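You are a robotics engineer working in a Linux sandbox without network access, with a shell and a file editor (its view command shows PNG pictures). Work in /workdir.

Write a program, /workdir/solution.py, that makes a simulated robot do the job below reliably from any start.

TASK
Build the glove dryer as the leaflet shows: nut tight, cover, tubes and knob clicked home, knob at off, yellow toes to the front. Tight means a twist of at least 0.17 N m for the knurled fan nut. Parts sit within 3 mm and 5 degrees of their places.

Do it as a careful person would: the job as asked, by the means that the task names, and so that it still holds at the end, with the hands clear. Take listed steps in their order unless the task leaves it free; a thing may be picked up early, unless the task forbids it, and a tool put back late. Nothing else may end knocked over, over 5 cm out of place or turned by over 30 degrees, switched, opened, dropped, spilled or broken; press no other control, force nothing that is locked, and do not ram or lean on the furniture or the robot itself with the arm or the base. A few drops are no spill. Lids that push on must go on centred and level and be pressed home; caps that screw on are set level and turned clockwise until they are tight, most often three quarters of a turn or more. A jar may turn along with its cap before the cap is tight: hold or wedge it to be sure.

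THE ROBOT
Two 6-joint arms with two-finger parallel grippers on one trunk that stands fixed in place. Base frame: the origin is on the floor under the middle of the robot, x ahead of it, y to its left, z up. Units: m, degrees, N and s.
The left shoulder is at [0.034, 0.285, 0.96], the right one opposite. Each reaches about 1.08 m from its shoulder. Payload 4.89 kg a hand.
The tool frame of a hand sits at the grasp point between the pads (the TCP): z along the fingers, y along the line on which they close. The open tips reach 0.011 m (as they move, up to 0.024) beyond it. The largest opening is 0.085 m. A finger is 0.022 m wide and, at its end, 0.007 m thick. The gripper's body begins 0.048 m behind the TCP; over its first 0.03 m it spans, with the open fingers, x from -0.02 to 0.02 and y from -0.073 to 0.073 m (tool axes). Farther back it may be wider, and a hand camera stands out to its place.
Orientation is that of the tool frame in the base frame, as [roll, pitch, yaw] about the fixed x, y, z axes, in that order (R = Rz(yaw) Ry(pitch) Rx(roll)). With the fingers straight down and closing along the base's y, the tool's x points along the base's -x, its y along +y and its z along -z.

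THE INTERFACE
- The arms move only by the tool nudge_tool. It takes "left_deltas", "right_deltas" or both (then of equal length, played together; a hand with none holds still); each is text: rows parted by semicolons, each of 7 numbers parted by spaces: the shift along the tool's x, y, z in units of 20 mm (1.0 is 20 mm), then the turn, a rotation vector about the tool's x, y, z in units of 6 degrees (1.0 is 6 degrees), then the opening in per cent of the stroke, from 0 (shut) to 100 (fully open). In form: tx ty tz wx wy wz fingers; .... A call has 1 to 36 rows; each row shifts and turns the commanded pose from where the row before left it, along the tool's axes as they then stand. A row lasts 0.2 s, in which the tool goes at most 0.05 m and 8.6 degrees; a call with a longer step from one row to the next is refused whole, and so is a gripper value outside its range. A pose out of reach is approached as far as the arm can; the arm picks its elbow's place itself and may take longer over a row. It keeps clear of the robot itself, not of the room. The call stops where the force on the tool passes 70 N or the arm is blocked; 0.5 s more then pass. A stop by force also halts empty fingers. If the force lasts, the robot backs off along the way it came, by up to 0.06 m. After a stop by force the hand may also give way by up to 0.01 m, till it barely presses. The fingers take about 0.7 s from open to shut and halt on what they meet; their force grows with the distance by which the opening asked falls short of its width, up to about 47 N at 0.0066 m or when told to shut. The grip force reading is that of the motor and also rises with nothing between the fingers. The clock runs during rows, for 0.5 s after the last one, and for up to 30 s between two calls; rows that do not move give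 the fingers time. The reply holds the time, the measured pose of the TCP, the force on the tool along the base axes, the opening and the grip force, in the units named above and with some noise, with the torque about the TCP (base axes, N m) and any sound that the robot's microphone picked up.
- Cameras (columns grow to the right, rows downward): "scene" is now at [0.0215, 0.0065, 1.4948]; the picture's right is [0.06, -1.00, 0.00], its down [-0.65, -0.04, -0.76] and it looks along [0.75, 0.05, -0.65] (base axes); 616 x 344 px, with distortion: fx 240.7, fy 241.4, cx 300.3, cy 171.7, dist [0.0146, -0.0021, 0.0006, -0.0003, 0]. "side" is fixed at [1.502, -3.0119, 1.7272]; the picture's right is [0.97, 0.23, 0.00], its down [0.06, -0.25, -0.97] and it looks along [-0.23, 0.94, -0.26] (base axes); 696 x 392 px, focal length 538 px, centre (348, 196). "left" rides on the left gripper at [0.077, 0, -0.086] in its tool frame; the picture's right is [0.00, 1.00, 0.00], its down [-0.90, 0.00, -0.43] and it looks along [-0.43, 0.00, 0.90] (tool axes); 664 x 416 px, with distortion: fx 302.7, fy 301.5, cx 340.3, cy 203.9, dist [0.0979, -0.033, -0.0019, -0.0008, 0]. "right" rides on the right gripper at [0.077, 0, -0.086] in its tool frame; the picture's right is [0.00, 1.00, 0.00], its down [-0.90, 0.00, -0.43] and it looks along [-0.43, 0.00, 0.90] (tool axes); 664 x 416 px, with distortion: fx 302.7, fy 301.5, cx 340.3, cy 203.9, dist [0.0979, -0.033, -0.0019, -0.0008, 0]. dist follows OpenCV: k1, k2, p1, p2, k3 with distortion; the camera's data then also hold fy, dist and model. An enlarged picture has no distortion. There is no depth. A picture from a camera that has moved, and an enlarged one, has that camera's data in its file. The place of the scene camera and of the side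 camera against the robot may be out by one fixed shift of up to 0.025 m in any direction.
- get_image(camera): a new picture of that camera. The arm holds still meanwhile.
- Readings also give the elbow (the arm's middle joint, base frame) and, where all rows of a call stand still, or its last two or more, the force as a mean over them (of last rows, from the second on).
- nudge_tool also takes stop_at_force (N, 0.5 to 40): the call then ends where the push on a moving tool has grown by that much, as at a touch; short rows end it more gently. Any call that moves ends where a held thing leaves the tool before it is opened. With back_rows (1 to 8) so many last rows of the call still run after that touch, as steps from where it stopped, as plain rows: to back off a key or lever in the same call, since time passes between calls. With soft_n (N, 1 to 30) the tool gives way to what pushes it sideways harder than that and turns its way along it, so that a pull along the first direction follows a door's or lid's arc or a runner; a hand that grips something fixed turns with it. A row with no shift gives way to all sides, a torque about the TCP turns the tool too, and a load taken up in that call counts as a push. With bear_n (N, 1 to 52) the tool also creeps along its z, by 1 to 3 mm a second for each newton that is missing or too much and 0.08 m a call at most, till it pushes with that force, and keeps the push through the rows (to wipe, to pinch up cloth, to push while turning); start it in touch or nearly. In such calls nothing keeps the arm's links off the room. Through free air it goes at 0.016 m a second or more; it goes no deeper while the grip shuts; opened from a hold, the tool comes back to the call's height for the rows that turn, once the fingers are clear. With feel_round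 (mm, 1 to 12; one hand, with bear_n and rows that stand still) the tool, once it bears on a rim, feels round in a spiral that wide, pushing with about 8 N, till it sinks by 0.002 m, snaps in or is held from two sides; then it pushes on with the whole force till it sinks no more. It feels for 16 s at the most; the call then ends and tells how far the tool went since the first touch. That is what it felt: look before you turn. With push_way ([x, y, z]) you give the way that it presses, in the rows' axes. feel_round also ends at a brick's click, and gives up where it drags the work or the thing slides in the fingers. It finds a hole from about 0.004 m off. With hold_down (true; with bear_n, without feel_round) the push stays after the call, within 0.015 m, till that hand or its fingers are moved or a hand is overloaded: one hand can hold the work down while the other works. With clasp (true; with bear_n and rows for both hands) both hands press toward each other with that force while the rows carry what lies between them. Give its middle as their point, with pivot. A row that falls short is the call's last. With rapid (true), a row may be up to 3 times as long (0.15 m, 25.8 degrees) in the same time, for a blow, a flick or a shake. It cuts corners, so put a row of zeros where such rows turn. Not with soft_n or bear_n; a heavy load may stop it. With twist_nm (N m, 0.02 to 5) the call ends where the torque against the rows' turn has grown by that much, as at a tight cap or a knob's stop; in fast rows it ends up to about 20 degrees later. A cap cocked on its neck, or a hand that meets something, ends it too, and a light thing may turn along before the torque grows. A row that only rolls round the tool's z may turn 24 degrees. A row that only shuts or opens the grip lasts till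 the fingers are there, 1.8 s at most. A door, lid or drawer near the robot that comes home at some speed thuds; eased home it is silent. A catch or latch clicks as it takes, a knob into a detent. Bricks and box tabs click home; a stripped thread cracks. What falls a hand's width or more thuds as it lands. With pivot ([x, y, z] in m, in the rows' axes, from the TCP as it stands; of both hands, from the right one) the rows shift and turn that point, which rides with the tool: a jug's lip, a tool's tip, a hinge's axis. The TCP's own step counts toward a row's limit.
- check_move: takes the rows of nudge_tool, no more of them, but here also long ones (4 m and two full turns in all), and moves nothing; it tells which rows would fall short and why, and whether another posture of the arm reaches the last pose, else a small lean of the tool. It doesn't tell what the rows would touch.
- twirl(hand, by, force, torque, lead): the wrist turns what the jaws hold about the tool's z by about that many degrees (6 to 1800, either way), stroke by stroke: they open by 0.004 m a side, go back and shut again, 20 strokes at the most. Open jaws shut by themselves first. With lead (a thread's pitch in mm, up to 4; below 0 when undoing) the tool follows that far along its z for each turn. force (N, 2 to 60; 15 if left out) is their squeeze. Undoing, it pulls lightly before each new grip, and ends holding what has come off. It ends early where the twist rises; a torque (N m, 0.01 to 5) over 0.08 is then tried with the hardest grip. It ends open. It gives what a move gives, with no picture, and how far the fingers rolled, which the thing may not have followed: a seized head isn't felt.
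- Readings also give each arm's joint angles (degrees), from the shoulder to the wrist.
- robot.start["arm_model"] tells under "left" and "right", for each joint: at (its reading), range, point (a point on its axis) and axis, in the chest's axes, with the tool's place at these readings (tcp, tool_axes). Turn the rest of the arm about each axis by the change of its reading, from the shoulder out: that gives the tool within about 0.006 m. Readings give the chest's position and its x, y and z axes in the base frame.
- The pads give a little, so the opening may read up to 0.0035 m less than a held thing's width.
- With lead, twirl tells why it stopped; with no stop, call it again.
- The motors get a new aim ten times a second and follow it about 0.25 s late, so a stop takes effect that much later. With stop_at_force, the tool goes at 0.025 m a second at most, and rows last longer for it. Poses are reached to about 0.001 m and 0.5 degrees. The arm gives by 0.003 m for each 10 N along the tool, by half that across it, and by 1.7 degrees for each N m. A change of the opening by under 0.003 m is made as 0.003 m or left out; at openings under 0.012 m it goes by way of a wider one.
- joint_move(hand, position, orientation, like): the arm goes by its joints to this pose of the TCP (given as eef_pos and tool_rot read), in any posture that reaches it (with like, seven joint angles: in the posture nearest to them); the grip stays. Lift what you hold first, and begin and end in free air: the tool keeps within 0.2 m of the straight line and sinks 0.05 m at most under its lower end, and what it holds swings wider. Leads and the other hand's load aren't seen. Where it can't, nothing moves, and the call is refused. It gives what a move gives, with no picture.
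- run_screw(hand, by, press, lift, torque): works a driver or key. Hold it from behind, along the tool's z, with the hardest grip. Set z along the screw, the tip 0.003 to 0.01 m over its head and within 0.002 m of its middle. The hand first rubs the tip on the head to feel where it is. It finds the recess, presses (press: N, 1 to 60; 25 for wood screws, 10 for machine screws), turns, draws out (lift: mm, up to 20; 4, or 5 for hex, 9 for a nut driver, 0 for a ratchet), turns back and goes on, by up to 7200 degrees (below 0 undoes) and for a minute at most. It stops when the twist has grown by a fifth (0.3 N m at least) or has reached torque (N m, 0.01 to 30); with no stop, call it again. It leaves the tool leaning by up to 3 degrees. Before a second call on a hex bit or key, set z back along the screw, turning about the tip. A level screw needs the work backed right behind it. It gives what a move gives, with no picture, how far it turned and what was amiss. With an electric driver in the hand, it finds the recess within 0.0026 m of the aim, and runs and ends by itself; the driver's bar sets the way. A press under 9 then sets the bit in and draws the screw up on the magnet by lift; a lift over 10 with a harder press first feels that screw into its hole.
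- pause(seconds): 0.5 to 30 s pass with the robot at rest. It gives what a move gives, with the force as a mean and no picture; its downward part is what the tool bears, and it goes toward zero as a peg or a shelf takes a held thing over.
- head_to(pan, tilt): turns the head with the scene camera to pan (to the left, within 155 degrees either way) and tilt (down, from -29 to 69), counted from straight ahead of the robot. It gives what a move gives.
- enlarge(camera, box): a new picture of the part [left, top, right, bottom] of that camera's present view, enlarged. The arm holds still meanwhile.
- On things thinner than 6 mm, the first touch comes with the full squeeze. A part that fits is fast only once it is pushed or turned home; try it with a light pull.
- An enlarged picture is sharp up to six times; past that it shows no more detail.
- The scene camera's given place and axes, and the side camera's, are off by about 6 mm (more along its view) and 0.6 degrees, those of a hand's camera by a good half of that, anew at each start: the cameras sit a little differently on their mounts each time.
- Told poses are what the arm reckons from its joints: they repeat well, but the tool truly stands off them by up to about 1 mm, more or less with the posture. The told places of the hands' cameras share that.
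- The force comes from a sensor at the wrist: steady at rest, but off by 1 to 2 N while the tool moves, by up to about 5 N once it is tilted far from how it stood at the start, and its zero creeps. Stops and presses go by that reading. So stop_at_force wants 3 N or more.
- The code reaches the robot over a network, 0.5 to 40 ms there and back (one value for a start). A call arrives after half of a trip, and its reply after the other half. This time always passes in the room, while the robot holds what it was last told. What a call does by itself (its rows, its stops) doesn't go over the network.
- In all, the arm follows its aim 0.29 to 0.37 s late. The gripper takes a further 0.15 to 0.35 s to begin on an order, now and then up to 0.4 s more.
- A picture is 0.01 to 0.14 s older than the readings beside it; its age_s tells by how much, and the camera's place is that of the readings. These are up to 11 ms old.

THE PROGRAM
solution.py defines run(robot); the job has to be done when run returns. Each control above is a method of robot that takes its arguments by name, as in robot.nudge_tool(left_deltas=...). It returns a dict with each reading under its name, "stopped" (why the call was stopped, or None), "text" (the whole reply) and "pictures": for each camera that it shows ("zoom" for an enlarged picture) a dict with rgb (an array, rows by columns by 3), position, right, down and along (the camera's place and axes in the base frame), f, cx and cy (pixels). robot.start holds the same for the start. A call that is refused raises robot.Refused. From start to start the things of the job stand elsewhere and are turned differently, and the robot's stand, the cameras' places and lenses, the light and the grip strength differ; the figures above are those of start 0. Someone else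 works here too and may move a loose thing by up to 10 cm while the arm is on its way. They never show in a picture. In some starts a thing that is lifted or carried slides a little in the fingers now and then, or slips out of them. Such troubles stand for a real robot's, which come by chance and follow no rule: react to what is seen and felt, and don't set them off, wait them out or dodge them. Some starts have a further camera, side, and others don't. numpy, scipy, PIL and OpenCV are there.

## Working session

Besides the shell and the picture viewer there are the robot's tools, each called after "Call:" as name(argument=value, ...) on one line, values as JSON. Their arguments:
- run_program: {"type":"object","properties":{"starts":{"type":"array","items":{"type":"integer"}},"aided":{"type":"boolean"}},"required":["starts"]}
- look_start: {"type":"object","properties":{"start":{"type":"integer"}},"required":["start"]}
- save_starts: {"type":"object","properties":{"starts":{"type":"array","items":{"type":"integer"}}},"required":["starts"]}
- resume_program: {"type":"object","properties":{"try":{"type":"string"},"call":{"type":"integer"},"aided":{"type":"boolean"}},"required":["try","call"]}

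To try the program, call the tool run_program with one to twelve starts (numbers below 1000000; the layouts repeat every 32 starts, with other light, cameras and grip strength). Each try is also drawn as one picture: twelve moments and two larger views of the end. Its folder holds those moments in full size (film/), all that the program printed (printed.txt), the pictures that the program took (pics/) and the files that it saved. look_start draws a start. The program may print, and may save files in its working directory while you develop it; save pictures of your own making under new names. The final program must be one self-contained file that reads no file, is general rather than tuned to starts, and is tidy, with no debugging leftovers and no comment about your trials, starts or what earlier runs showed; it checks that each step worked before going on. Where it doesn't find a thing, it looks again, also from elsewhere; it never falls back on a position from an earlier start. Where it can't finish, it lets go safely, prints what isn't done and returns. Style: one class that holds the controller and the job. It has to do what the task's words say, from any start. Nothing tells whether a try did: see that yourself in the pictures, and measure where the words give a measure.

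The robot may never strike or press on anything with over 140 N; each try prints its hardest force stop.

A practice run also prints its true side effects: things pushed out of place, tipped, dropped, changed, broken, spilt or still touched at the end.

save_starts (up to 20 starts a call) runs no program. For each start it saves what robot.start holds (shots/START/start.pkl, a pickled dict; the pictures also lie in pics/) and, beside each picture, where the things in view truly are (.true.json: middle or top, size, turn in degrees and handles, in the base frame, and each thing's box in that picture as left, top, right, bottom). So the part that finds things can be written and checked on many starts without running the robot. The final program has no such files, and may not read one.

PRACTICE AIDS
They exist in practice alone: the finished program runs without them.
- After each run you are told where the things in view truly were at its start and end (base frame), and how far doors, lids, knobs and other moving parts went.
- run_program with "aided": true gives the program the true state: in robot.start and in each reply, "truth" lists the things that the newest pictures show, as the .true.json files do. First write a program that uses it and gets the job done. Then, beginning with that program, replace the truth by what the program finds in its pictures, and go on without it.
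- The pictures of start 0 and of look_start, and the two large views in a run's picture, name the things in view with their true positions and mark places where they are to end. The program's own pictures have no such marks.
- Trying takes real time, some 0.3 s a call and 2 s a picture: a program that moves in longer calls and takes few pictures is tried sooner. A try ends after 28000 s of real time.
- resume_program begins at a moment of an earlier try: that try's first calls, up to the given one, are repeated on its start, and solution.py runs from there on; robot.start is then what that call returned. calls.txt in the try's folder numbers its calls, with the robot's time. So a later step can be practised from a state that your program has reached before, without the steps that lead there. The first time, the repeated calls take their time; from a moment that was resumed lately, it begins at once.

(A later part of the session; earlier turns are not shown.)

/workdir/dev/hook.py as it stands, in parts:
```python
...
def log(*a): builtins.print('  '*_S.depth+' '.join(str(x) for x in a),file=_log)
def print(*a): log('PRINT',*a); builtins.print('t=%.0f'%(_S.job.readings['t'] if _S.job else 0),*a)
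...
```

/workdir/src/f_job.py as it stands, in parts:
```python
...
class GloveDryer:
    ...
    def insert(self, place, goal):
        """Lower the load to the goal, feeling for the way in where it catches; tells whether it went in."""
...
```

```bash
cd /workdir && cat src/a_geom.py src/c_parts.py
```

```text
import functools
import itertools
from types import SimpleNamespace as Record

import cv2
import numpy as np
from scipy.spatial.transform import Rotation

MM = 0.001
HANDS = ("left", "right")


# --------------------------------------------------------------------------------------
# Poses: 4 x 4 matrices, angles in degrees. Most functions also take stacks of them.
# --------------------------------------------------------------------------------------

def shift(x=0.0, y=0.0, z=0.0):
    x, y, z = np.broadcast_arrays(x, y, z)
    pose = np.tile(np.eye(4), x.shape + (1, 1))
    pose[..., :3, 3] = np.stack([x, y, z], -1)
    return pose


def turn(axis, degrees):
    angle = np.radians(degrees)
    i, j = {"x": (1, 2), "y": (2, 0), "z": (0, 1)}[axis]
    pose = np.tile(np.eye(4), np.shape(angle) + (1, 1))
    pose[..., i, i] = pose[..., j, j] = np.cos(angle)
    pose[..., j, i] = np.sin(angle)
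    pose[..., i, j] = -np.sin(angle)
    return pose


def twist(values):
    """The pose with this shift (m) and rotation vector (degrees)."""
    pose = shift(*values[:3])
    pose[:3, :3] = Rotation.from_rotvec(values[3:6], degrees=True).as_matrix()
    return pose


def untwist(pose):
    return np.r_[pose[:3, 3], Rotation.from_matrix(pose[:3, :3]).as_rotvec(degrees=True)]


def inverse(pose):
    return np.linalg.inv(pose)


def apply(pose, points):
    """The points (n x 3) moved by a pose, or by each pose of a stack."""
    return np.asarray(points) @ np.swapaxes(pose[..., :3, :3], -1, -2) + pose[..., None, :3, 3]


def norm(vectors):
    return np.linalg.norm(vectors, axis=-1)


def unit(vectors):
    return vectors / np.maximum(norm(vectors), 1e-12)[..., None]


def dot(first, second):
    return (first * second).sum(-1)


def wrap(degrees, period=360.0):
    return (degrees + period / 2) % period - period / 2


def heading(vector):
    return np.degrees(np.arctan2(vector[..., 1], vector[..., 0]))


def lean(pose):
    """The angle between a pose's z axis and the vertical."""
    return np.degrees(np.arccos(np.clip(pose[..., 2, 2], -1, 1)))


def level(pose):
    """The pose's turn without its lean."""
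    return turn("z", heading(pose[:3, 0])) @ turn("x", 180 * (pose[2, 2] < 0))


def hand_down(yaw=0.0, tilt=0.0):
    """Fingers down, then tipped toward the heading yaw; the camera is on the side facing away."""
    return turn("z", yaw) @ turn("y", 180.0 - np.asarray(tilt, float))


# --------------------------------------------------------------------------------------
# The arms. The left one is the mirror image of the right one.
# --------------------------------------------------------------------------------------

ARM_ROOT = np.array([0.06, -0.42, 0.96])
UPPER_ARM, FOREARM, WRIST_ASIDE, WRIST_AHEAD, HAND_LENGTH = 0.425, 0.392, 0.134, 0.0998, 0.2422
JOINT_LOW = np.array([-100.0, -60.0, 6.0, -40.0, 22.0, -171.0])
JOINT_HIGH = np.array([100.0, 105.0, 150.0, 265.0, 158.0, 171.0])
MIRROR = np.diag([1.0, -1.0, 1.0, 1.0])
UP = np.array([0.0, 0.0, 1.0])


def as_right_arm(hand, pose):
    return MIRROR @ pose @ MIRROR if hand == "left" else pose


def arm_plane(point, aside):
    """Swing angle and axes of the arm's plane when the point lies so far to the side of it."""
    offset = point - ARM_ROOT
    swing = np.arctan2(offset[..., 1], offset[..., 0]) - np.arcsin(
        np.clip(aside / np.maximum(norm(offset[..., :2]), 1e-6), -1, 1))
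    ahead = np.stack([np.cos(swing), np.sin(swing), 0 * swing], -1)
    return swing, ahead, np.cross(UP, ahead)


def solve_arm(hand, pose):
    """Joint angles for tool poses, whether they are usable, and the chain of joint centres."""
    pose = as_right_arm(hand, pose)
    tool_x, tool_z = pose[..., :3, 0], pose[..., :3, 2]
    wrist3 = pose[..., :3, 3] - HAND_LENGTH * tool_z
    swing, ahead, left = arm_plane(wrist3, WRIST_ASIDE)
    bend = np.arccos(np.clip(dot(tool_z, left), -1, 1))
    pitch = np.arctan2(dot(tool_z, ahead), -tool_z[..., 2])
    link = np.cos(pitch)[..., None] * ahead + np.sin(pitch)[..., None] * UP
    roll = np.arctan2(dot(np.cross(-link, tool_x), tool_z), dot(-link, tool_x))
    wrist2 = wrist3 - WRIST_AHEAD * link
    wrist1 = wrist2 - WRIST_ASIDE * left
    out, high = dot(wrist1 - ARM_ROOT, ahead), wrist1[..., 2] - ARM_ROOT[2]
    cosine = (out ** 2 + high ** 2 - UPPER_ARM ** 2 - FOREARM ** 2) / (2 * UPPER_ARM * FOREARM)
    elbow = np.arccos(np.clip(cosine, -1, 1))
    shoulder = np.arctan2(out, high) - np.arctan2(FOREARM * np.sin(elbow),
                                                  UPPER_ARM + FOREARM * np.cos(elbow))
    joints = np.degrees(np.stack([swing, shoulder, elbow, shoulder + elbow + pitch, bend, roll], -1))
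    usable = ((joints > JOINT_LOW) & (joints < JOINT_HIGH)).all(-1)
    middle = ARM_ROOT + UPPER_ARM * (np.sin(shoulder)[..., None] * ahead + np.cos(shoulder)[..., None] * UP)
    chain = np.stack([middle, wrist1, wrist2, wrist3], -2)
    return joints, usable, chain * [1, -1, 1] if hand == "left" else chain


def blend(hand, start, end, shares):
    """Tool poses on the straight line from start to end, the wrist's joints turning evenly."""
    ends = np.stack([start, end])
    joints = solve_arm(hand, ends)[0]
    wrists = np.stack([joints[:, 3] - joints[:, 1] - joints[:, 2], joints[:, 4], joints[:, 5]], -1)
    values = np.hstack([as_right_arm(hand, ends)[:, :3, 3], wrists])
    x, y, z, pitch, bend, roll = (values[0] + np.outer(shares, values[1] - values[0])).T
    swing = arm_plane(np.stack([x, y, z], -1), WRIST_ASIDE + HAND_LENGTH * np.cos(np.radians(bend)))[0]
    poses = shift(x, y, z) @ hand_down(np.degrees(swing), pitch) @ turn("x", bend - 90) @ turn("z", roll)
    return as_right_arm(hand, poses)


# --------------------------------------------------------------------------------------
# The gripper
# --------------------------------------------------------------------------------------

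STROKE, PLAY = 0.085, 0.014
FINGER_BALLS = 12
CAMERA_MOUNT = shift(0.077, 0, -0.086) @ turn("y", -25.5) @ turn("z", 90)


def finger_reach(opening):
    """How far the finger tips reach beyond the tool's point."""
    return np.sqrt(0.0575 ** 2 - (opening / 2 - 0.0055) ** 2) - 0.033


def finger_screens(opening):
    """Triangles, in the tool's frame, behind which the hand's camera sees nothing."""
    half, tip = opening / 2 / MM, finger_reach(opening) / MM
    skins = [block(12, 7.5, tip - 45, tip + 1, "dark", (0, side * (half + 7), 0)) for side in (-1, 1)]
    skins += [block(17, 24, tip - 85, tip - 38, "dark", (0, side * (half + 16), 0)) for side in (-1, 1)]
    return np.concatenate([skin[0] for skin in skins])


def finger_pads(opening):
    """The two pads as the hand's camera sees them, in the tool's frame."""
    half, tip = opening / 2 / MM, finger_reach(opening) / MM - 3.5
    return solid(*(block(10, thickness / 2, tip - 34.1, tip, "dark", (0.65, side * (half + middle), 0))
                   for side in (-1, 1) for middle, thickness in ((0.65, 1.9), (4.3, 5.4))))


@functools.lru_cache(None)
def hand_balls(opening):
    """Balls (x, y, z, radius in the tool's frame) that fill the hand, the finger ends first."""
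    half, tip = opening / 2 / MM, finger_reach(opening) / MM
    pairs = [(x, y) for x in (-1, 1) for y in (-1, 1)]
    ends = [(7.5 * x, y * (half + 3.5), tip - 3.5, 3.8) for x, y in pairs]
    ends += [(4.5 * x, y * (half + 6.5), tip - back, 7.5) for x, y in pairs for back in (13, 28)]
    rest = [(5 * x, y * (half + 6), tip - 44, 11) for x, y in pairs]
    for y in (-1, 1):
        rest += [(0, y * (half + 22), tip - 54, 15), (0, y * (half / 2 + 42), -59, 17), (0, y * 52, -80, 21)]
    rest += [(0, 0, -88, 42), (0, 0, -125, 46), (0, 0, -160, 46), (0, 0, -200, 48),
             (85, 0, -90, 24), (55, 0, -105, 18), (-42, 0, -90, 26)]
    return np.array(ends + rest) * MM


# --------------------------------------------------------------------------------------
# The dryer's parts. Each has its origin under its axis and stands along z as it is built in.
# The base's front is toward its -y.
# --------------------------------------------------------------------------------------

ALL_ROUND = np.arange(0, 360, 15)
ACROSS_X, ACROSS_Y = (90, 270), (0, 180)
ON_SIDE, ON_HEAD = turn("y", 90), turn("y", 180)
DECK = 61
FRONT_SPIGOTS, REAR_SPIGOTS = [(-110, -52), (110, -52)], [(-95, 55), (95, 55)]
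SHORT, LONG = 80, 140


def grips(width, height, depth, yaws, tilts=range(-90, 91, 10), at_y=0, squeeze=0, penalty=0.0):
    """Ways to pinch a part at that height, so deep between the pads, from above or from a side.

    Near the foot a tilted finger is shifted or raised, so that its corner stays off the table.
    """
    found = []
    for yaw, tilt in itertools.product(yaws, tilts):
        slant = np.clip(1.5 * np.sin(np.radians(2 * tilt)), -1, 1)
        shifts = [(0, 0, 0.0)] if height > 15 or not tilt % 90 else [(2, -5, 0.0), (5.5, 0, 1.5)]
        for rise, aside, shallow in shifts:
            pinch = shift(0, at_y * MM, (height + rise * abs(slant)) * MM) @ hand_down(yaw, tilt)
            found.append(Record(pose=pinch @ shift(aside * slant * MM, 0, depth * MM - finger_reach(width * MM)),
                                width=width * MM, squeeze=squeeze * MM, penalty=penalty + shallow))
    return found


def turned(holds, axis, degrees, height):
    """These grips turned about an axis through the middle of a part that is so high."""
    middle = shift(0, 0, height / 2 * MM)
    return [Record(**{**vars(grip), "pose": middle @ turn(axis, degrees) @ inverse(middle) @ grip.pose}) for grip in holds]


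def from_both_ends(holds, height):
    return holds + turned(holds, "y", 180, height)


def fitted(grip, mesh):
    """A grip with the hand's shape, and how far the hand draws back to be clear of the part and to view it."""
    opening = min(grip.width + PLAY, STROKE)
    grip.balls = hand_balls(opening)
    grip.clear = finger_reach(opening) - apply(inverse(grip.pose), mesh.corners)[:, 2].min() + 5 * MM
    grip.back = max(0.06, grip.clear + 0.02)
    return grip


def clears_part(grip, lumps):
    """Whether the open hand can come up to the grip without touching the part itself."""
    stations = grip.pose @ shift(0, 0, -np.arange(0, 0.05, 0.008))
    return (distance_to(lumps, apply(stations, grip.balls[:, :3])) - grip.balls[:, 3]).min() > 2.5 * MM


def rest_on(mesh, tipped, period, wobble=0):
    """A way to rest on a level top. It looks the same after a turn by period; wobble is its doubt in degrees."""
    corners = apply(tipped, mesh.corners)
    middle = (corners.min(0) + corners.max(0)) / 2 * (lean(tipped) > 1)
    return Record(pose=shift(-middle[0], -middle[1], -corners[:, 2].min()) @ tipped, period=period, wobble=wobble)


def kind(name, colour, skins, lumps, holds=(), period=0, push=10, presses=(), two_ended=False, tumbles=(), squashed=()):
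    """A kind of part. It looks the same after a turn by period (0: it is round), and push (N) seats it.

    A part that has to click home has presses: ways to set the finger tips on its top.
    tumbles are the ways in which it may rest when it is not upright; squashed is a soft part's shape in the fingers.
    """
    mesh = solid(*skins)
    spins = turn("z", np.arange(0, 360, period) if period else ALL_ROUND)
    if two_ended:
        spins = np.concatenate([spins, spins @ shift(0, 0, 2 * mesh.centre[2]) @ turn("x", 180)])
    return Record(name=name, colour=colour, mesh=mesh, lumps=lumps, period=period, spins=spins, push=push, two_ended=two_ended,
                  mesh_in_hand=solid(*squashed) if squashed else mesh,
                  grips=[grip for grip in holds if clears_part(fitted(grip, mesh), lumps)],
                  presses=[fitted(grip, mesh) for grip in presses if lean(grip.pose) > 125],
                  rests=[rest_on(mesh, *way) for way in [(np.eye(4), period), *tumbles]])


def base_kind():
    bends = np.radians([0, 30, 60, 90])
    rim = [(4.5 * (1 - np.cos(bend)), 4.5 * (1 - np.sin(bend))) for bend in bends]
    rim += [(DECK - height, inset) for height, inset in rim[::-1]]
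    skins = [loft([(height, 150 - inset, 100 - inset, 0) for height, inset in rim] + [(DECK, 0)], "green", sides=4),
             loft([(DECK, 23.2), (64, 23.2), (65, 22.2), (65, 0)], "dark"),
             loft([(65, 3), (94, 3), (94, 0)], "metal", sides=12),
             loft([(DECK, 2.5), (71, 2.5), (71, 0)], "metal", (0, -68, 0), 12),
             loft([(DECK, 23, 12, 0), (79, 23, 12, 0), (79, 20.5, 10, 0), (62, 19.5, 9, 0), (62, 0)],
                  "green", (0, 72, 0), 4)]
    lumps = [lump(150, 100, 0, DECK, 4), lump(3, 3, DECK, 94), lump(23, 12, DECK, 79, 1, (0, 72))]
    for x, y in FRONT_SPIGOTS + REAR_SPIGOTS:
        skins.append(loft([(DECK, 14.9), (87, 14.9), (91, 12.8), (91, 11.4), (91, 0)],
                          "green green green grille", (x, y, 0), 24))
        lumps.append(lump(15, 15, DECK, 91, at=(x, y)))
    return kind("base", "green", skins, lumps, period=360)


def ring(outer, inner, height, paint, bevel=0.0, oval=0.0):
    rings = [(0, inner + bevel), (0, outer), (height, outer), (height, inner + bevel)]
    rings += [(height - bevel, inner), (bevel, inner)] * bool(bevel) + rings[:1]
    return loft([(at, radius + oval, radius - oval, 0) for at, radius in rings], paint)


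def tube_kind(name, length):
    holds = grips(36, length - 26, 10, [0]) + grips(36, length - 14, 5, [0], penalty=1.0)
    return kind(name, "plain", [ring(18, 15.1, length, "plain")], [lump(18, 18, 0, length)], holds, push=37,
                presses=grips(26, length + 4, 4, [0]), two_ended=True, tumbles=[(ON_SIDE, 180)])


BASE = base_kind()
FAN = kind("fan", "plain",
           [loft([(0, 3), (0, 21), (18, 21), (18, 16), (18, 8.1), (18, 3), (0, 3)],
                 "plain blades plain blades plain plain")],
           [lump(21, 21, 0, 18)], from_both_ends(grips(42, 6, 4, [0]), 18), tumbles=[(ON_SIDE, 360), (ON_HEAD, 0)])
NUT = kind("fan nut", "yellow",
           [loft([(0, 3), (0, 9), (1, 9), (1, 12), (11, 12), (11, 3), (0, 3)], "yellow")],
           [lump(12, 12, 0, 11)], from_both_ends(grips(24.5, 6, 4, [0]), 11), push=6,
           tumbles=[(ON_SIDE, 360), (ON_HEAD, 0)])
FILTER = kind("filter", "plain", [ring(29, 23.2, 38, "plain pleats")], [lump(29, 29, 0, 38)],
              grips(58, 22, 8, [0], squeeze=54), push=6, two_ended=True, tumbles=[(ON_SIDE, 180)])
COVER = kind("cover", "dark",
             [loft([(0, 0), (0, 33.2), (8, 33.2), (35, 33.2), (43, 33.2), (45, 31.2), (45, 11.3), (61, 11.3), (61, 0)],
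                   "dark dark slots dark dark dark dark dark")],
             [lump(33.2, 33.2, 0, 45), lump(11.5, 11.5, 45, 61)],
             grips(23.6, 53, 4, [0], [-10, 0, 10]) + from_both_ends(grips(66.4, 31, 8, [0], penalty=0.3), 45),
             push=37, presses=grips(0, 65, 4, [0]), tumbles=[(ON_SIDE, 360), (ON_HEAD, 0, 8)])
KNOB_MARK = solid(patch(1.5, 6.5, "red", (0, 7.5, 16.3)))
KNOB = kind("knob", "plain",
            [loft([(0, 3), (0, 16), (16, 14.2), (16, 0)], "plain"), loft([(0, 0), (0, 3)], "dark"), KNOB_MARK.skin],
            [lump(15.5, 15.5, 0, 16)], grips(30, 9, 4, ALL_ROUND) + turned(grips(31, 7, 4, ALL_ROUND), "y", 180, 16),
            period=360, push=44, presses=grips(0, 20, 4, ALL_ROUND), tumbles=[(turn("y", 93), 360, 3), (ON_HEAD, 0)])
CARTRIDGE = kind("cartridge", "purple", [block(17.5, 7.5, 0, 40, "purple")], [lump(18, 8, 0, 40, 1)],
                 grips(16, 32, 7, ACROSS_Y) + grips(36, 32, 4, ACROSS_X), period=180, push=37, two_ended=True,
                 tumbles=[(ON_SIDE, 180), (turn("x", 90), 180)])
COLLAR = kind("collar", "orange", [ring(24, 15.3, 12, "orange", 1.3)], [lump(24, 24, 0, 12)],
              grips(48, 6.5, 4, [0], squeeze=44.5), push=5, two_ended=True, tumbles=[(ON_SIDE, 180)],
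              squashed=[ring(24, 15.3, 12, "orange", 1.3, oval=1.4)])
SHORT_TUBE, LONG_TUBE = tube_kind("short tube", SHORT), tube_kind("long tube", LONG)
GLOVE = kind("glove nozzle", "blue",
             [loft([(0, 0), (0, 22), (20, 22), (30, 23.6, 16.3, 0), (44, 26.7, 9, 0), (68, 26.7, 7.6, 0),
                    (78, 22, 6.3, 0), (83, 13, 5, 0), (83, 0)], "blue")],
             [lump(22, 22, 0, 28), lump(27, 10, 28, 83)],
             grips(17, 60, 10, ACROSS_Y) + grips(53.5, 58, 8, ACROSS_X, penalty=1.0)
             + grips(44, 14, 5, ALL_ROUND, penalty=1.0), period=180, tumbles=[(turn("x", 100), 360, 8)])
BOOT = kind("boot nozzle", "yellow",
            [loft([(0, 0), (0, 22), (20, 22), (32, 21.5, 23.3, -2), (44, 21, 30.8, -10.7), (54, 19.5, 35, -17),
                   (58.5, 16.6, 32.6, -17), (60, 14, 30, -17), (60, 0, 0, -17)], "yellow")]
            + [patch(9, 1.3, "stripe", (0, y, 60.1)) for y in range(2, -39, -8)],
            [lump(22, 22, 0, 38), lump(21, 35, 38, 60, at=(0, -16))],
            grips(43, 35, 9, ACROSS_X) + grips(41, 52, 6, ACROSS_X, at_y=-17, penalty=1.0)
            + grips(70, 52, 6, ACROSS_Y, at_y=-17, penalty=2.0)
            + grips(44, 16, 5, ALL_ROUND, penalty=1.0) + turned(grips(44, 50, 6, ACROSS_X + ACROSS_Y), "y", 180, 60),
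            period=360, tumbles=[(ON_SIDE, 360, 8), (turn("y", -90), 360, 8), (ON_HEAD, 360, 3)])


def site(part_kind, x, y, seat, entry):
    """A part's place on the base: its foot rests at the height seat and first meets its mate at entry.

    A filled place is fast once its part has clicked or is screwed on, and checked once its views
    have shown the part to sit right; mends counts how often the part was pushed or turned for that.
    """
    return Record(kind=part_kind, pose=shift(x * MM, y * MM, seat * MM), travel=(entry - seat) * MM,
                  filled=False, fast=False, checked=False, views=[], close_up=None, mends=0)


def leaflet_steps():
    """The places to fill, step by step as the leaflet orders them."""
    return [[site(FAN, 0, 0, 65, 94)],
            [site(NUT, 0, 0, 83, 94)],
            [site(FILTER, 0, 0, DECK, 94)],
            [site(COVER, 0, 0, DECK, 99)],
            [site(KNOB, 0, -68, DECK, 71), site(CARTRIDGE, 0, 72, DECK, 79)],
            [site(COLLAR, x, y, DECK, 91) for x, y in FRONT_SPIGOTS + REAR_SPIGOTS],
            [site(SHORT_TUBE, x, y, 73, 91) for x, y in FRONT_SPIGOTS]
            + [site(LONG_TUBE, x, y, 73, 91) for x, y in REAR_SPIGOTS],
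            [site(GLOVE, x, y, 53 + SHORT, 73 + SHORT) for x, y in FRONT_SPIGOTS]
            + [site(BOOT, x, y, 53 + LONG, 73 + LONG) for x, y in REAR_SPIGOTS]]
```

```bash
cd /workdir && cat src/b_mesh.py dev/hook.py dev/mk.sh dev/t_job.py dev/sum.sh dev/lg.sh
```

```text
# --------------------------------------------------------------------------------------
# Shapes: meshes for seeing, lumps for keeping clear. Measures are given in millimetres.
# --------------------------------------------------------------------------------------

def loft(rings, paint, at=(0, 0, 0), sides=40):
    """A skin through level rings, listed up the outside and down the inside.

    A ring is (height, radius) or (height, half width in x, half width in y, shift in y).
    There is one paint for all, or one for each band. With four sides the rings are rectangles.
    """
    angles = (np.arange(sides) + 0.5) * 2 * np.pi / sides
    circle = np.stack([np.cos(angles), np.sin(angles)], -1) * (2 ** 0.5 if sides == 4 else 1)
    corners = []
    for ring in rings:
        height, half_x, half_y, centre_y = ring if len(ring) == 4 else (*ring, ring[1], 0)
        corners.append(np.c_[circle * [half_x, half_y] + [0, centre_y], np.full(sides, height)] + at)
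    paints = paint.split()
    triangles, painted = [], []
    for band, (low, high) in enumerate(zip(corners, corners[1:])):
        low_next, high_next = np.roll(low, -1, 0), np.roll(high, -1, 0)
        triangles += [np.stack([low, low_next, high_next], 1), np.stack([low, high_next, high], 1)]
        painted += [paints[band % len(paints)]] * (2 * sides)
    return np.concatenate(triangles) * MM, np.array(painted)


def block(half_x, half_y, bottom, top, paint, at=(0, 0, 0)):
    rings = [(bottom, 0), (bottom, half_x, half_y, 0), (top, half_x, half_y, 0), (top, 0)]
    return loft(rings, paint, at, 4)


def patch(half_x, half_y, paint, at):
    """A level rectangle of paint."""
    return loft([(0, half_x, half_y, 0), (0, 0)], paint, at, 4)


def moved(pose, skin):
    return apply(pose, skin[0]), skin[1]


def solid(*skins):
    """One mesh of several skins, with the edges that show as lines from any side."""
    triangles = np.concatenate([skin[0] for skin in skins])
    paints = np.concatenate([skin[1] for skin in skins])
    normals = np.cross(triangles[:, 1] - triangles[:, 0], triangles[:, 2] - triangles[:, 0])
    real = norm(normals) > 1e-10
    triangles, paints, normals = triangles[real], paints[real], normals[real]
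    areas, normals = norm(normals) / 2, unit(normals)
    corners, index = np.unique(triangles.reshape(-1, 3).round(7), axis=0, return_inverse=True)
    faces_at = {}
    for face, (a, b, c) in enumerate(index.reshape(-1, 3).tolist()):
        for edge in ((a, b), (b, c), (c, a)):
            faces_at.setdefault(tuple(sorted(edge)), []).append(face)
    first, second = np.array([(faces[0], faces[-1]) for faces in faces_at.values()]).T
    sharp = dot(normals[first], normals[second]) < np.cos(np.radians(40))
    return Record(skin=(triangles, paints), triangles=triangles, paints=paints, normals=normals,
                  areas=areas, corners=corners, centre=(corners.min(0) + corners.max(0)) / 2,
                  edges=corners[np.array(list(faces_at))], first=first, second=second,
                  lines=sharp | (paints[first] != paints[second]) | (first == second))


def surface_points(mesh, faces, count):
    """Points spread evenly over these faces of a mesh, and the normals there."""
    total = np.cumsum(mesh.areas[faces])
    chosen = faces[np.searchsorted(total, total[-1] * (np.arange(count) + 0.5) / count)]
    shares = np.random.default_rng(0).dirichlet([1.5, 1.5, 1.5], count)
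    return (mesh.triangles[chosen] * shares[..., None]).sum(1), mesh.normals[chosen]


def lump(half_x, half_y, bottom, top, rounding=None, at=(0, 0)):
    """A box with rounded upright edges, fully round if no rounding is given: its pose and measures."""
    rounding = min(half_x, half_y) if rounding is None else rounding
    return (shift(at[0] * MM, at[1] * MM, (bottom + top) / 2 * MM),
            np.array([half_x, half_y, (top - bottom) / 2, rounding]) * MM)


def lumps_at(pose, lumps):
    return [(pose @ place, size) for place, size in lumps]


def distance_to(lumps, points):
    """The distance from each point to the nearest lump; below zero inside one."""
    x, y, z = np.ascontiguousarray(np.moveaxis(points, -1, 0), np.float32)
    least = np.full(x.shape, 1.0, np.float32)
    for place, size in lumps:
        *halves, rounding = size.tolist()
        a, b, c = (np.abs(row[0] * x + row[1] * y + row[2] * z + row[3]) - half
                   for row, half in zip(inverse(place).tolist(), halves))
        side = corner_distance(a + rounding, b + rounding) - rounding
        least = np.minimum(least, corner_distance(side, c))
    return least


def corner_distance(first, second):
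    """The distance to a right-angled corner from the distances to its two faces."""
    outside = np.sqrt(np.maximum(first, 0) ** 2 + np.maximum(second, 0) ** 2)
    return outside + np.minimum(np.maximum(first, second), 0)


def facing(mesh, pose):
    """Which faces of a mesh, posed in the camera's frame, look toward the camera."""
    return dot(mesh.normals, inverse(pose)[:3, 3] - mesh.triangles[:, 0]) > 1e-7


def covered(points, triangles):
    """Which points lie behind a triangle, all in the camera's frame."""
    triangles = triangles[np.abs(np.linalg.det(triangles)) > 1e-14]
    if not len(triangles) or not len(points):
        return np.zeros(len(points), bool)
    a, b, c = (points.astype(np.float32) @ part
               for part in np.linalg.inv(triangles).astype(np.float32).transpose(2, 1, 0))
    behind = a + b + c > 1 + 1.2 * MM / norm(points)[:, None]
    return ((a > 0) & (b > 0) & (c > 0) & behind).any(1)


# --------------------------------------------------------------------------------------
# Fitting meshes to the edges in pictures
# --------------------------------------------------------------------------------------

def project(view, points):
    """Pixels of points in the camera's frame."""
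    return points[..., :2] / np.maximum(points[..., 2:], 0.01) * view.focal + view.centre


def in_sight(view, pixels):
    return ((pixels > 3) & (pixels < view.size - 4)).all(-1)


def sample(picture, pixels):
    flat = pixels.reshape(len(pixels), -1, 2).astype(np.float32)
    values = cv2.remap(picture, flat, None, cv2.INTER_LINEAR, borderMode=cv2.BORDER_REPLICATE)
    return values.reshape(pixels.shape[:-1] + picture.shape[2:]).astype(np.float32)


def outline(mesh, pose, view, count, screens):
    """Points on the edges of a mesh that show in a view, with their normals in the picture."""
    front = facing(mesh, pose)
    edges = mesh.edges[(front[mesh.first] != front[mesh.second]) | (mesh.lines & front[mesh.first])]
    ends = project(view, apply(pose, edges))
    lengths = np.minimum(norm(ends[:, 1] - ends[:, 0]), 2000) + 1e-9
    total = np.cumsum(lengths)
    marks = np.arange(1.0, total[-1], max(2.0, total[-1] / (12 * count))) if len(total) else np.zeros(0)
    which = np.searchsorted(total, marks)
    share = ((total[which] - marks) / lengths[which])[:, None]
    points = edges[which, 0] * share + edges[which, 1] * (1 - share)
    keep = np.flatnonzero(in_sight(view, project(view, apply(pose, points))))
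    keep = keep[::len(keep) // count + 1]
    walls = np.concatenate([apply(pose, mesh.triangles[front]), screens])
    keep = keep[~covered(apply(pose, points[keep]), walls)]
    along = unit(ends[which[keep], 1] - ends[which[keep], 0])
    return points[keep], along[:, ::-1] * [1, -1]


def edges_near(view, pixels, normals, step):
    """The four clearest edges within six steps of each pixel: offsets and strengths (0 to 1)."""
    offsets = np.arange(-8, 9) * step
    line = pixels[:, None] + offsets[:, None] * normals[:, None]
    aside = 1.5 * step * (normals[:, ::-1] * [1, -1])[:, None]
    strip = sum(sample(view.pyramid[step], (line + k * aside) / step) for k in (-1, 0, 1)) / 3
    slope = norm(strip[:, 2:] - strip[:, :-2]) / (1 + strip[:, 1:-1].mean(-1) / 150)
    before, here, after = slope[:, :-2], slope[:, 1:-1], slope[:, 2:]
    peaks = np.where((here > before) & (here >= after), here, 0)
    places = offsets[2:-2] + step * 0.5 * (before - after) / np.minimum(before - 2 * here + after, -1e-3)
    best = np.argsort(-peaks, 1)[:, :4]
    peaks = np.take_along_axis(peaks, best, 1)
    return np.where(peaks > 0, np.take_along_axis(places, best, 1), 0), peaks ** 2 / (peaks ** 2 + 14.0 ** 2)


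def settle(slopes, offsets, strengths, so_far, step):
    """The change of the values (in spreads) that brings the outline's points onto edges near them."""
    def votes(changes, width):
        misses = offsets - (changes @ slopes.T)[..., None]
        return strengths * np.exp(-0.5 * (misses / (width * step)) ** 2)

    def merit(changes, width):
        return votes(changes, width).max(-1).sum(-1) - 0.5 * norm(changes + so_far) ** 2

    def descend(change, widths):
        for width in widths:
            weights = votes(change, width)
            weights /= (weights.sum(1, keepdims=True) + 0.25) * (2 * width * step) ** 2
            firmness = (slopes.T * weights.sum(1)) @ slopes + np.eye(len(change))
            change = np.linalg.solve(firmness, slopes.T @ (weights * offsets).sum(1) - so_far)
        return change

    guesses = np.random.default_rng(0).normal(size=(60, len(so_far))) * np.linspace(0, 1.2, 60)[:, None]
    changes = np.stack([descend(0 * so_far, (3.5, 3.0, 2.5, 2.0, 1.6, 1.3, 1.0, 0.8, 0.8)),
                        descend(guesses[np.argmax(merit(guesses, 1.0))], (1.3, 1.0, 1.0, 0.8, 0.8))])
    change = changes[np.argmax(merit(changes, 0.8))]
    return change, votes(change, 1.2).max(-1).mean()


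def fit(sightings, spread, steps, count):
    """The values that lay meshes best on the edges in pictures, and how well they then lie.

    A sighting has a mesh, a view, screens that hide parts of it, and place(values): the mesh's
    pose in the camera's frame. spread tells how far each value is expected to be from zero;
    steps are the pixel scales to go through, coarse to fine.
    """
    spread = np.asarray(spread, float)
    values, support, seen = np.zeros(len(spread)), 0.0, 0
    for step in steps:
        measures = []
        for sighting in sightings:
            view, pose = sighting.view, sighting.place(values)
            points, normals = outline(sighting.mesh, pose, view, count, sighting.screens)
            if len(points) > 3:
                pixels = project(view, apply(pose, points))
                nudged = np.stack([sighting.place(values + nudge) for nudge in np.diag(spread * 1e-3)])
                slopes = dot(project(view, apply(nudged, points)) - pixels, normals).T * 1e3
                measures.append((slopes, *edges_near(view, pixels, normals, step)))
        if not measures:
            return Record(values=values, support=0.0, seen=0)
        slopes, offsets, strengths = map(np.concatenate, zip(*measures))
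        change, support = settle(slopes, offsets, strengths, values / spread, step)
        values, seen = values + change * spread, len(slopes)
    return Record(values=values, support=support, seen=seen)


# ===== development hook (not part of the final program) =====
import builtins, glob, os, pickle, sys, time, traceback
np.set_printoptions(suppress=True,linewidth=200,precision=4)
_log=open('log.txt','a',buffering=1); os.makedirs('v',exist_ok=True)
_S=Record(n=0,calls=0,job=None,truth=None,depth=0,last=None,tf=None)
MAX_SWEEPS=7; RESUME=None; DROPS={}; STOP_AFTER=None
def log(*a): builtins.print('  '*_S.depth+' '.join(str(x) for x in a),file=_log)
def print(*a): log('PRINT',*a); builtins.print('t=%.0f'%(_S.job.readings['t'] if _S.job else 0),*a)
_NAMES={'glove dryer base':'base','knurled fan nut':'fan nut','air filter':'filter','fan cover':'cover','timer knob':'knob','scent cartridge':'cartridge','seal collar':'collar','short air tube':'short tube','long air tube':'long tube'}
def _vs(kind,pose):
    if not _S.truth: return ''
    c=apply(pose,[kind.mesh.centre])[0]; m=[t for t in _S.truth if _NAMES.get(t['name'],t['name'])==kind.name and 'centre' in t]
    if not m: return 'truth-'
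    t=min(m,key=lambda t:norm(c-t['centre'])); d=(c-t['centre'])*1e3
    return 'truth-' if norm(d)>70 else 'est-true %s yaw %.1f'%(d.round(1),wrap(heading(pose[:3,0])-t.get('yaw',0),kind.period or 1e-3))
def _fmt(x):
    if isinstance(x,np.ndarray) and x.shape==(4,4): return '<%.4f %.4f %.4f l%.0f h%.0f>'%(*x[:3,3],lean(x),heading(x[:3,0]))
    if isinstance(x,Record):
        if hasattr(x,'grip') and hasattr(x,'end'): return 'MOVE(%s %s %s tool%s w%.0f -> %s tool%s cost %.1f %s)'%(x.part.kind.name,x.hand,_fmt(x.start),_fmt(x.start@x.grip.pose),x.grip.width*1e3,_fmt(x.end),_fmt(x.end@x.grip.pose),x.cost,'site' if x.place else 'table')
        if hasattr(x,'support'): return 'fit(sup %.2f match %.2f seen %d vals %s%s)'%(x.support,getattr(x,'match',0),x.seen,(x.values[:7]*[1e3,1e3,1e3,1,1,1,100]).round(1),' beside %.1f above %.1f lean %.1f turned %.1f'%(x.beside*1e3,x.above*1e3,x.leans,x.turned) if hasattr(x,'beside') else '')
        if hasattr(x,'kind'): return '[%s %s]'%(x.kind.name,_fmt(x.pose))
        if hasattr(x,'pyramid'): return 'view%d'%x.n
        if hasattr(x,'vias'): return 'route(room %.0f cost %.2f %s)'%(x.room*1e3,x.cost,' '.join(map(_fmt,x.vias)))
        return getattr(x,'name','R')
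    if isinstance(x,(list,tuple)): return '[%s]'%' '.join(map(_fmt,x)) if len(x)<4 else '[%d]'%len(x)
    if isinstance(x,float): return '%.4g'%x
    return '.' if isinstance(x,np.ndarray) else str(x)
_make_view=make_view
def make_view(picture,hand,tool,opening):
    v=_make_view(picture,hand,tool,opening); v.n=_S.n; _S.n+=1; j=_S.job
    p={k:picture[k] for k in ('position','right','down','along','f','cx','cy')}
    p.update(jpg=cv2.imencode('.jpg',np.ascontiguousarray(picture['rgb']),[cv2.IMWRITE_JPEG_QUALITY,97,cv2.IMWRITE_JPEG_SAMPLING_FACTOR,cv2.IMWRITE_JPEG_SAMPLING_FACTOR_444])[1],hand=hand,tool=tool,width=opening,truth=_S.truth,mounts=j.mounts,base=j.base,filled=[p.filled for p in j.places],call=_S.calls,
             load=j.load and (j.load.kind.name,j.load.pose),parts=[(q.kind.name,q.pose) for q in j.parts])
    pickle.dump(p,open('v/%03d.pkl'%v.n,'wb')); return v
_call=GloveDryer.call
def call(self,control,**k):
    t=self.readings['t']; _S.calls+=1
    try: r=_call(self,control,**k)
    except Exception as e: log('#%d'%_S.calls,control,'RAISED',repr(e)[:300]); raise
    if r.get('truth'): _S.truth=r['truth']
    if control=='enlarge': return r
    hs=[h for h in HANDS if h+'_deltas' in k or k.get('hand')==h]; o={a:(round(b,1) if isinstance(b,float) else b) for a,b in k.items() if not a.endswith('deltas') and a not in('hand','push_way')}
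    heard=[l for l in r['text'].splitlines() if l.startswith('heard')]
    log('#%d t%.0f'%(_S.calls,r['t']),'' if control=='nudge_tool' else control,' '.join('%s%s %s w%.1f/%.1f g%.0f F%s'%(h[0].upper(),k.get(h+'_deltas','').count(';')+1,_fmt(self.tool(h)),self.width(h)*1e3,self.opening[h]*1e3,r[h+'_grasp_force'],np.round(r[h+'_contact_force']).astype(int)) for h in hs),o or '',('STOP '+r['stopped'][:150]) if r['stopped'] else '',*heard)
    return r
GloveDryer.call=call
def _dump(j):
    if _S.last is not j.table: _S.tf=os.path.abspath('v/table%04d.pkl'%_S.calls); pickle.dump(j.table,open(_S.tf,'wb')); _S.last=j.table
    pickle.dump(dict(base=j.base,tablefile=os.path.basename(_S.tf),flags=[(p.filled,p.fast,p.checked) for p in j.places],filled=[p.filled for p in j.places],parts=[(q.kind.name,q.pose) for q in j.parts],extra=[(q.wobble,q.lift) for q in j.parts],mounts=j.mounts,aim=j.aim,opening=j.opening,sweeps=j.sweeps,n=_S.n),open('v/state%04d.pkl'%_S.calls,'wb'))
def _wrap(owner,name,enter=True,skip=0):
    f=getattr(owner,name,None) if owner else globals().get(name)
    if not f: return
    def g(*a,**k):
        d=name+'('+', '.join(map(_fmt,a[skip:]))+')'; t=time.process_time()
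        if name=='next_move':
            _dump(a[0])
            if STOP_AFTER is not None and sum(p.checked for p in a[0].places)>=STOP_AFTER: raise Stuck('DEV: stop')
        if enter: log(d); _S.depth+=1
        try: r=f(*a,**k)
        finally:
            if enter: _S.depth-=1
        dt=time.process_time()-t
        if not enter: log(d,'=',_fmt(r),'cpu %.1f'%dt if dt>1 else '')
        if name=='look_at_part': log('  now',_fmt(a[2]),_vs(a[2].kind,a[2].pose))
        if name=='find_in_hand': log('  ',_fmt(r.pose),'moved',(untwist(inverse(a[1])@r.pose)*[1e3,1e3,1e3,1,1,1]).round(1),_vs(a[0],r.pose))
        if name=='trim_to_mark': log('  MARK',a[1].n,'%.1f'%wrap(heading(r[:3,0])-heading(a[0][:3,0])),_vs(KNOB,r))
        if name=='find_at_place': log('  AT',a[0].kind.name,[v.n for v in a[2]],_vs(a[0].kind,r.pose))
        if name=='calibrate': log('  mounts',[(untwist(m)*[1e3,1e3,1e3,1,1,1]).round(1) for m in r[1].values()])
        if name=='take_stock' and a[0].base is not None:
            j=a[0]; log('base',_fmt(j.base),_vs(BASE,j.base),'parts',len(j.parts),'of',len(j.open_places())); [log('  ',_fmt(p),'%.2f'%getattr(p,'score',0),_vs(p.kind,p.pose)) for p in j.parts]
        return r
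    if owner: setattr(owner,name,g)
    else: globals()[name]=g
for _n in 'survey take_stock park pick bring_over let_go set_down install insert tighten press_home adjust secure free_hands look_at_part withdraw'.split(): _wrap(GloveDryer,_n,True,1)
_wrap(GloveDryer,'next_move',False,1)
for _n in 'find_in_hand find_at_place plan_route calibrate trim_to_mark'.split(): _wrap(None,_n,False,9)
_locate=locate
def locate(*a,**k):
    r=_locate(*a,**k); n=sys._getframe(1).f_code.co_name
    if n in('look_at_part','refit_base'): log('see' if n[0]=='l' else 'base',_fmt(a[2]),_fmt(r),_vs(BASE,r.pose) if n[0]=='r' else '')
    return r
_sweep=GloveDryer.sweep
def sweep(self):
    if self.sweeps>=MAX_SWEEPS: raise Stuck('DEV: enough sweeps')
    return _sweep(self)
GloveDryer.sweep=sweep
_insert=GloveDryer.insert
def insert(self,place,goal):
    r=_insert(self,place,goal); log('SEAT',place.kind.name,r,'miss',((self.tool(self.load.hand)-goal)[:3,3]*1e3).round(1),'tilt %.0f'%(180-lean(goal)),'fast',place.fast); return r
GloveDryer.insert=insert
_bring=GloveDryer.bring_over
def bring_over(self,end,height):
    n=self.load.kind.name
    if DROPS.get(n):
        share=DROPS[n].pop(0)
        if share:
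            hand=self.load.hand; goal=end@inverse(self.load.pose); goal=raised(hand,goal,goal[2,3]+height)
            rt=plan_route(self.scene(),hand,self.aim[hand],goal,self.opening[hand],outer_points(self.load.kind,self.load.pose)); vs=rt.vias or [self.aim[hand],goal]
            self.move({hand:vs[0]}); self.move({hand:blend(hand,vs[0],vs[1],np.array([share]))[0]}); log('DEV DROP',n); self.set_fingers(hand,self.width(hand)+.006); self.mind_load()
    return _bring(self,end,height)
GloveDryer.bring_over=bring_over
def _resume(j,robot):
    run,c=RESUME; d=pickle.load(open('/workdir/runs/%s/v/state%04d.pkl'%(run,c),'rb')); K={p.kind.name:p.kind for p in j.places}
    j.table=pickle.load(open('/workdir/runs/%s/v/%s'%(run,d['tablefile']),'rb')); j.base,j.mounts,j.aim,j.opening,j.sweeps=(d[k] for k in('base','mounts','aim','opening','sweeps'))
    for p,f in zip(j.places,d['flags']): p.filled,p.fast,p.checked=f
    j.set_filled(j.places[0],j.places[0].filled); j.parts=[loose(K[n],p,*e) for (n,p),e in zip(d['parts'],d['extra'])]; j.up_to_date=True; _S.calls=c; _S.n=d['n']
    robot.start['pictures']={h:{'rgb':np.zeros((416,664,3))} for h in HANDS}
def run(robot):
    j=_S.job=GloveDryer(robot); _S.truth=robot.start.get('truth'); t=time.time()
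    try:
        if RESUME: _resume(j,robot)
        j.build()
    except Exception: log(traceback.format_exc()); builtins.print(traceback.format_exc()[-600:])
    import resource
    log('END t %.0f calls %d views %d cpu %.0f real %.0f MB %.0f'%(j.readings['t'],_S.calls,_S.n,time.process_time(),time.time()-t,resource.getrusage(0).ru_maxrss/1024))
#!/bin/bash
# mk.sh       -> solution.py with the logging hook;   mk.sh final -> the plain program
cd /workdir; if [ "$1" = final ]; then cat src/[a-f]_*.py > solution.py; else cat src/[a-f]_*.py dev/hook.py $1 > solution.py; fi
python3 -m py_compile solution.py && wc -l solution.py
exec(open('/workdir/dev/t_plan.py').read().rsplit("if __name__",1)[0])
def job(B,P,T,filled=()):
    j=GloveDryer.__new__(GloveDryer); j.steps=leaflet_steps(); j.places=[p for st in j.steps for p in st]; j.base=B; j.table=T; j.load=None; j.built=BASE.mesh
    j.parts=P
    for p,f in zip(j.places,filled): p.filled=f
    return j
def settle_on(B,k,p):
    p=p.copy(); p[2,3]+=B[2,3]-apply(p,k.mesh.corners)[:,2].min(); return loose(k,p)
def loadany(a):
    if '_' not in a:
        B,P,T=load(int(a)); return B,[settle_on(B,p.kind,p.pose) for p in P],T
    d=pickle.load(open(sorted(glob.glob('/workdir/runs/%s/v/state*.pkl'%a))[0],'rb')); return d['base'],[loose(K[n],p) for n,p in d['parts']],d.get('table') or pickle.load(open('/workdir/runs/%s/v/%s'%(a,d['tablefile']),'rb'))
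def dry(s,B,P,T,routes=True,filled=(),only=None):
    j=job(B,P,T,filled)
    aim={h:as_right_arm(h,PARKED) for h in HANDS}; out=[]; t=time.process_time(); n=0
    for step in j.steps:
        for _ in range(16):
            if all(p.filled for p in step): break
            try: m=j.next_move(step)
            except Setback as e:
                pl=j.most_hemmed_in([q for q in step if not q.filled]); c=[p for p in j.parts if p.kind is pl.kind]
                out.append('\n  FAIL %s site %.1f %s\n'%(pl.kind.name,site_options(j.scene(),pl,B).costs.min(),[(apply(p.pose,[p.kind.mesh.centre])[0,:2].round(2),round(heading(p.pose[:3,2 if 80<lean(p.pose)<100 else 0])),round(options(j.scene(p),p.kind,p.pose[None]).costs.min(),1)) for p in c])); pl.filled=True
                if c: j.forget(c[0])
                continue
            a,b=m.start@m.grip.pose,m.end@m.grip.pose; k=m.part.kind; back=shift(0,0,-m.grip.back); n+=1; rr=''
            sc=j.scene(m.part); ca=tool_costs(sc,m.hand,a[None],[m.grip],.014)[0]; cb=tool_costs(sc,m.hand,b[None],[m.grip],m.place.travel+.005 if m.place else .014)[0]
            if routes:
                r1=plan_route(j.scene(),m.hand,aim[m.hand],a@back,m.grip.width+PLAY,[]); cg=outer_points(k,inverse(m.grip.pose)); tr=m.place.travel if m.place else .004
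                hv=raised(m.hand,b,b[2,3]+tr+.035); r2=plan_route(sc,m.hand,raised(m.hand,a,a[2,3]+.014),hv,m.grip.width,cg); r3=plan_route(sc,m.hand,hv,shift(0,0,tr+.004)@b,m.grip.width,cg)
                r4=plan_route(j.scene(m.part,filled=[m.place] if m.place else []),m.hand,b@back,as_right_arm(m.hand,PARKED),m.grip.width+PLAY,[])
                rr=''.join(' R%d:%.0f/%.1f'%(i,r.room*1e3,r.cost) for i,r in enumerate((r1,r2,r3,r4)) if r.room<.002 or r.cost>2.2)
                aim={h:as_right_arm(h,PARKED) for h in HANDS}; aim[m.hand]=b@back
            if not m.place or rr or max(ca,cb)>3 or m.grip.penalty>0: out.append('%s%s w%.0f %s%.0f:%.0f>%.0f:%.0f%s'%(k.name[-3:] if k is NUT else k.name[:4],'' if m.place else '~' if lean(m.end)<1 or lean(m.end)>179 else '_',m.grip.width*1e3,m.hand[0].upper(),180-lean(a),ca,180-lean(b),cb,rr))
            j.forget(m.part)
            if m.place: m.place.filled=True
            else: j.parts.append(loose(k,m.end))
    print(s,'moves',n,'t %.0f'%(time.process_time()-t),', '.join(out),flush=True)
if __name__=='__main__':
    for s in sys.argv[1:]: dry(s,*loadany(s))
#!/bin/bash
# sum.sh RUN : one-glance summary of each start of a run
for d in /workdir/runs/$1_start*; do echo "== ${d##*start} $(grep -h '^END' $d/log.txt | cut -d' ' -f2-) moves $(grep -c '^next_move' $d/log.txt) seatfail $(grep -c 'SEAT.*False miss' $d/log.txt) adjust $(grep -c '^ *adjust(' $d/log.txt) presshome $(grep -c '^ *press_home(' $d/log.txt) feel $(grep -c feel_round $d/log.txt) thud $(grep -c 'heard.*thud' $d/log.txt)"; done
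#!/bin/bash
# lg.sh RUN_START FROMCALL TOCALL : compact log between two call numbers
awk -v a=$2 -v b=$3 '{ if (match($0,/#[0-9]+ /)) n=substr($0,RSTART+1,RLENGTH-2)+0; if (n>=a && n<=b) print }' /workdir/runs/$1/log.txt | grep -v "plan_route\|^ *park(\|^pick(\|^ *look_at_part\|^ *bring_over\|^ *let_go" | sed -e "s/stopped in row [0-9]* ([a-z]* hand): //; s/the force on the tool changed by.*/touch/; s/{'stop_at_force': \([0-9.]*\)}/g\1/; s/\([ <]\)\(-\?\)0\.\([0-9]\)/\1\2.\3/g; s/  */ /g; s/^ //; s/^next_move(.*) = //; s/^refit_base(.*) = /base /" | cut -c1-${4:-170}
```

```bash
cd /workdir
cat > dev/seats.py <<'E'
import sys,re,glob,collections
for run in sys.argv[1:]:
  st=collections.defaultdict(list)
  for f in sorted(glob.glob('/workdir/runs/%s_start*/log.txt'%run)):
    s=f.split('start')[1].split('/')[0]; feel=0
    for l in open(f):
        if l.strip().startswith('insert('): feel=0
        if 'feel_round' in l: feel+=1
        m=re.search(r'SEAT (.*) (True|False) miss \[(.*)\] tilt (\S+)',l)
        if m: st[m[1]].append((s,feel,m[2]=='True',m[4],[round(float(x)) for x in m[3].split()]))
  for k,v in st.items():
    print(k,len(v),'direct',sum(x[1]==0 and x[2] for x in v),'|',' '.join('%s:f%d%s t%s %s'%(x[0],x[1],'' if x[2] else 'FAIL',x[3],x[4]) for x in v if x[1] or not x[2]))
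E
python3 dev/seats.py 017; grep -h MARK runs/017_start*/log.txt | awk '{print $2,$3,$NF}' | tr '\n' ';'; echo; grep -h -A14 "set_down(" runs/017_start*/log.txt | grep "stop_at_force': 3.5" | grep -vc STOP; grep -h "stop_at_force': 3.5" runs/017_start*/log.txt | wc -l;  grep "stop_at_force': 3.5" runs/017_start*/log.txt | grep -v STOP | cut -c1-200
```

```text
fan 10 direct 7 | 136:f1 t19 [4, 1, -1] 149:f1 t0 [2, 1, 0] 150:f1 t20 [1, 0, 0]
fan nut 10 direct 9 | 149:f1 t0 [1, 0, 0]
filter 10 direct 9 | 145:f1 t30 [3, -2, -1]
cover 10 direct 10 | 
knob 9 direct 6 | 136:f1 t10 [1, 0, 0] 138:f1 t0 [-1, -1, 0] 145:f1 t0 [-1, 0, -1]
cartridge 9 direct 5 | 138:f1 t10 [4, 0, 0] 151:f1 t10 [3, 0, 0] 154:f1 t20 [2, 2, 0] 155:f1 t20 [3, 0, -1]
collar 46 direct 7 | 136:f1 t10 [-1, 1, -1] 136:f1 t0 [1, 1, -1] 136:f1 t20 [2, 0, -3] 136:f1 t0 [2, 0, -1] 138:f1 t10 [1, 1, -1] 138:f1 t21 [1, 0, -1] 138:f1 t0 [-2, -1, -2] 138:f1 t30 [-2, 0, -1] 145:f1 t0 [0, -1, -2] 145:f1 t10 [1, 0, -1] 149:f2FAIL t20 [1, 2, 18] 149:f1 t11 [0, 3, 2] 149:f1 t20 [2, 0, 0] 149:f1 t0 [2, 0, 0] 149:f1 t10 [2, -1, -2] 151:f1 t10 [0, -1, 0] 151:f1 t8 [0, -2, -5] 151:f1 t10 [-3, -1, -2] 151:f2FAIL t40 [2, -2, 11] 151:f1 t40 [1, -1, -1] 151:f2FAIL t0 [-2, 1, 8] 151:f2FAIL t0 [0, 0, 8] 151:f2FAIL t0 [0, 0, 7] 151:f2FAIL t10 [0, 0, 11] 151:f2FAIL t10 [0, 0, 11] 151:f2FAIL t10 [0, 0, 10] 151:f2FAIL t20 [1, 1, 12] 151:f2FAIL t20 [0, 1, 12] 151:f2FAIL t20 [0, 1, 12] 154:f1 t21 [1, -1, -2] 154:f1 t21 [2, 0, -2] 154:f1 t0 [2, 0, -2] 155:f2FAIL t10 [-2, -2, 18] 155:f1 t10 [1, 0, -2] 155:f1 t0 [2, 0, -3] 155:f1 t22 [-2, 2, -6] 159:f1 t20 [0, 0, -2] 159:f2 t20 [0, -2, -2] 159:f1 t10 [2, 0, -3]
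short tube 10 direct 3 | 136:f1 t50 [1, 1, 1] 138:f1 t50 [2, -1, 0] 149:f1 t50 [1, 1, 2] 149:f1 t50 [1, 0, 0] 154:f1 t20 [-2, 0, 0] 154:f1 t80 [2, -2, 1] 159:f1 t60 [1, 0, 1]
long tube 11 direct 11 | 
glove nozzle 8 direct 5 | 136:f1 t20 [0, 0, 0] 149:f1 t20 [4, -1, 0] 149:f1 t30 [2, 2, -2]
boot nozzle 6 direct 5 | 149:f1 t0 [2, 0, 0]
57 -1.0 0.3;60 -0.4 -0.1;57 0.1 -0.5;60 -0.5 0.4;62 0.2 0.5;95 0.8 -0.5;98 -0.1 -0.4;125 1.2 -0.2;128 0.7 -0.1;57 0.6 0.3;60 0.5 -0.3;62 2.0 -0.3;124 -0.4 0.4;127 0.2 -0.8;129 -0.1 0.4;60 1.8 -0.3;63 0.3 0.2;60 -0.1 0.2;63 0.7 0.1;61 -1.2 -0.0;64 0.9 0.4;66 0.6 0.4;
2
21
runs/017_start136/log.txt:  #466 t907  L10 <0.4407 0.2456 0.8061 l160 h150> w54.1/0.0 g37 F[ 1  0 -1] {'stop_at_force': 3.5} 
runs/017_start137/log.txt:  #344 t589  L10 <0.4762 0.0037 0.7619 l170 h150> w45.2/44.5 g3 F[-1  0 -1] {'stop_at_force': 3.5} 
```

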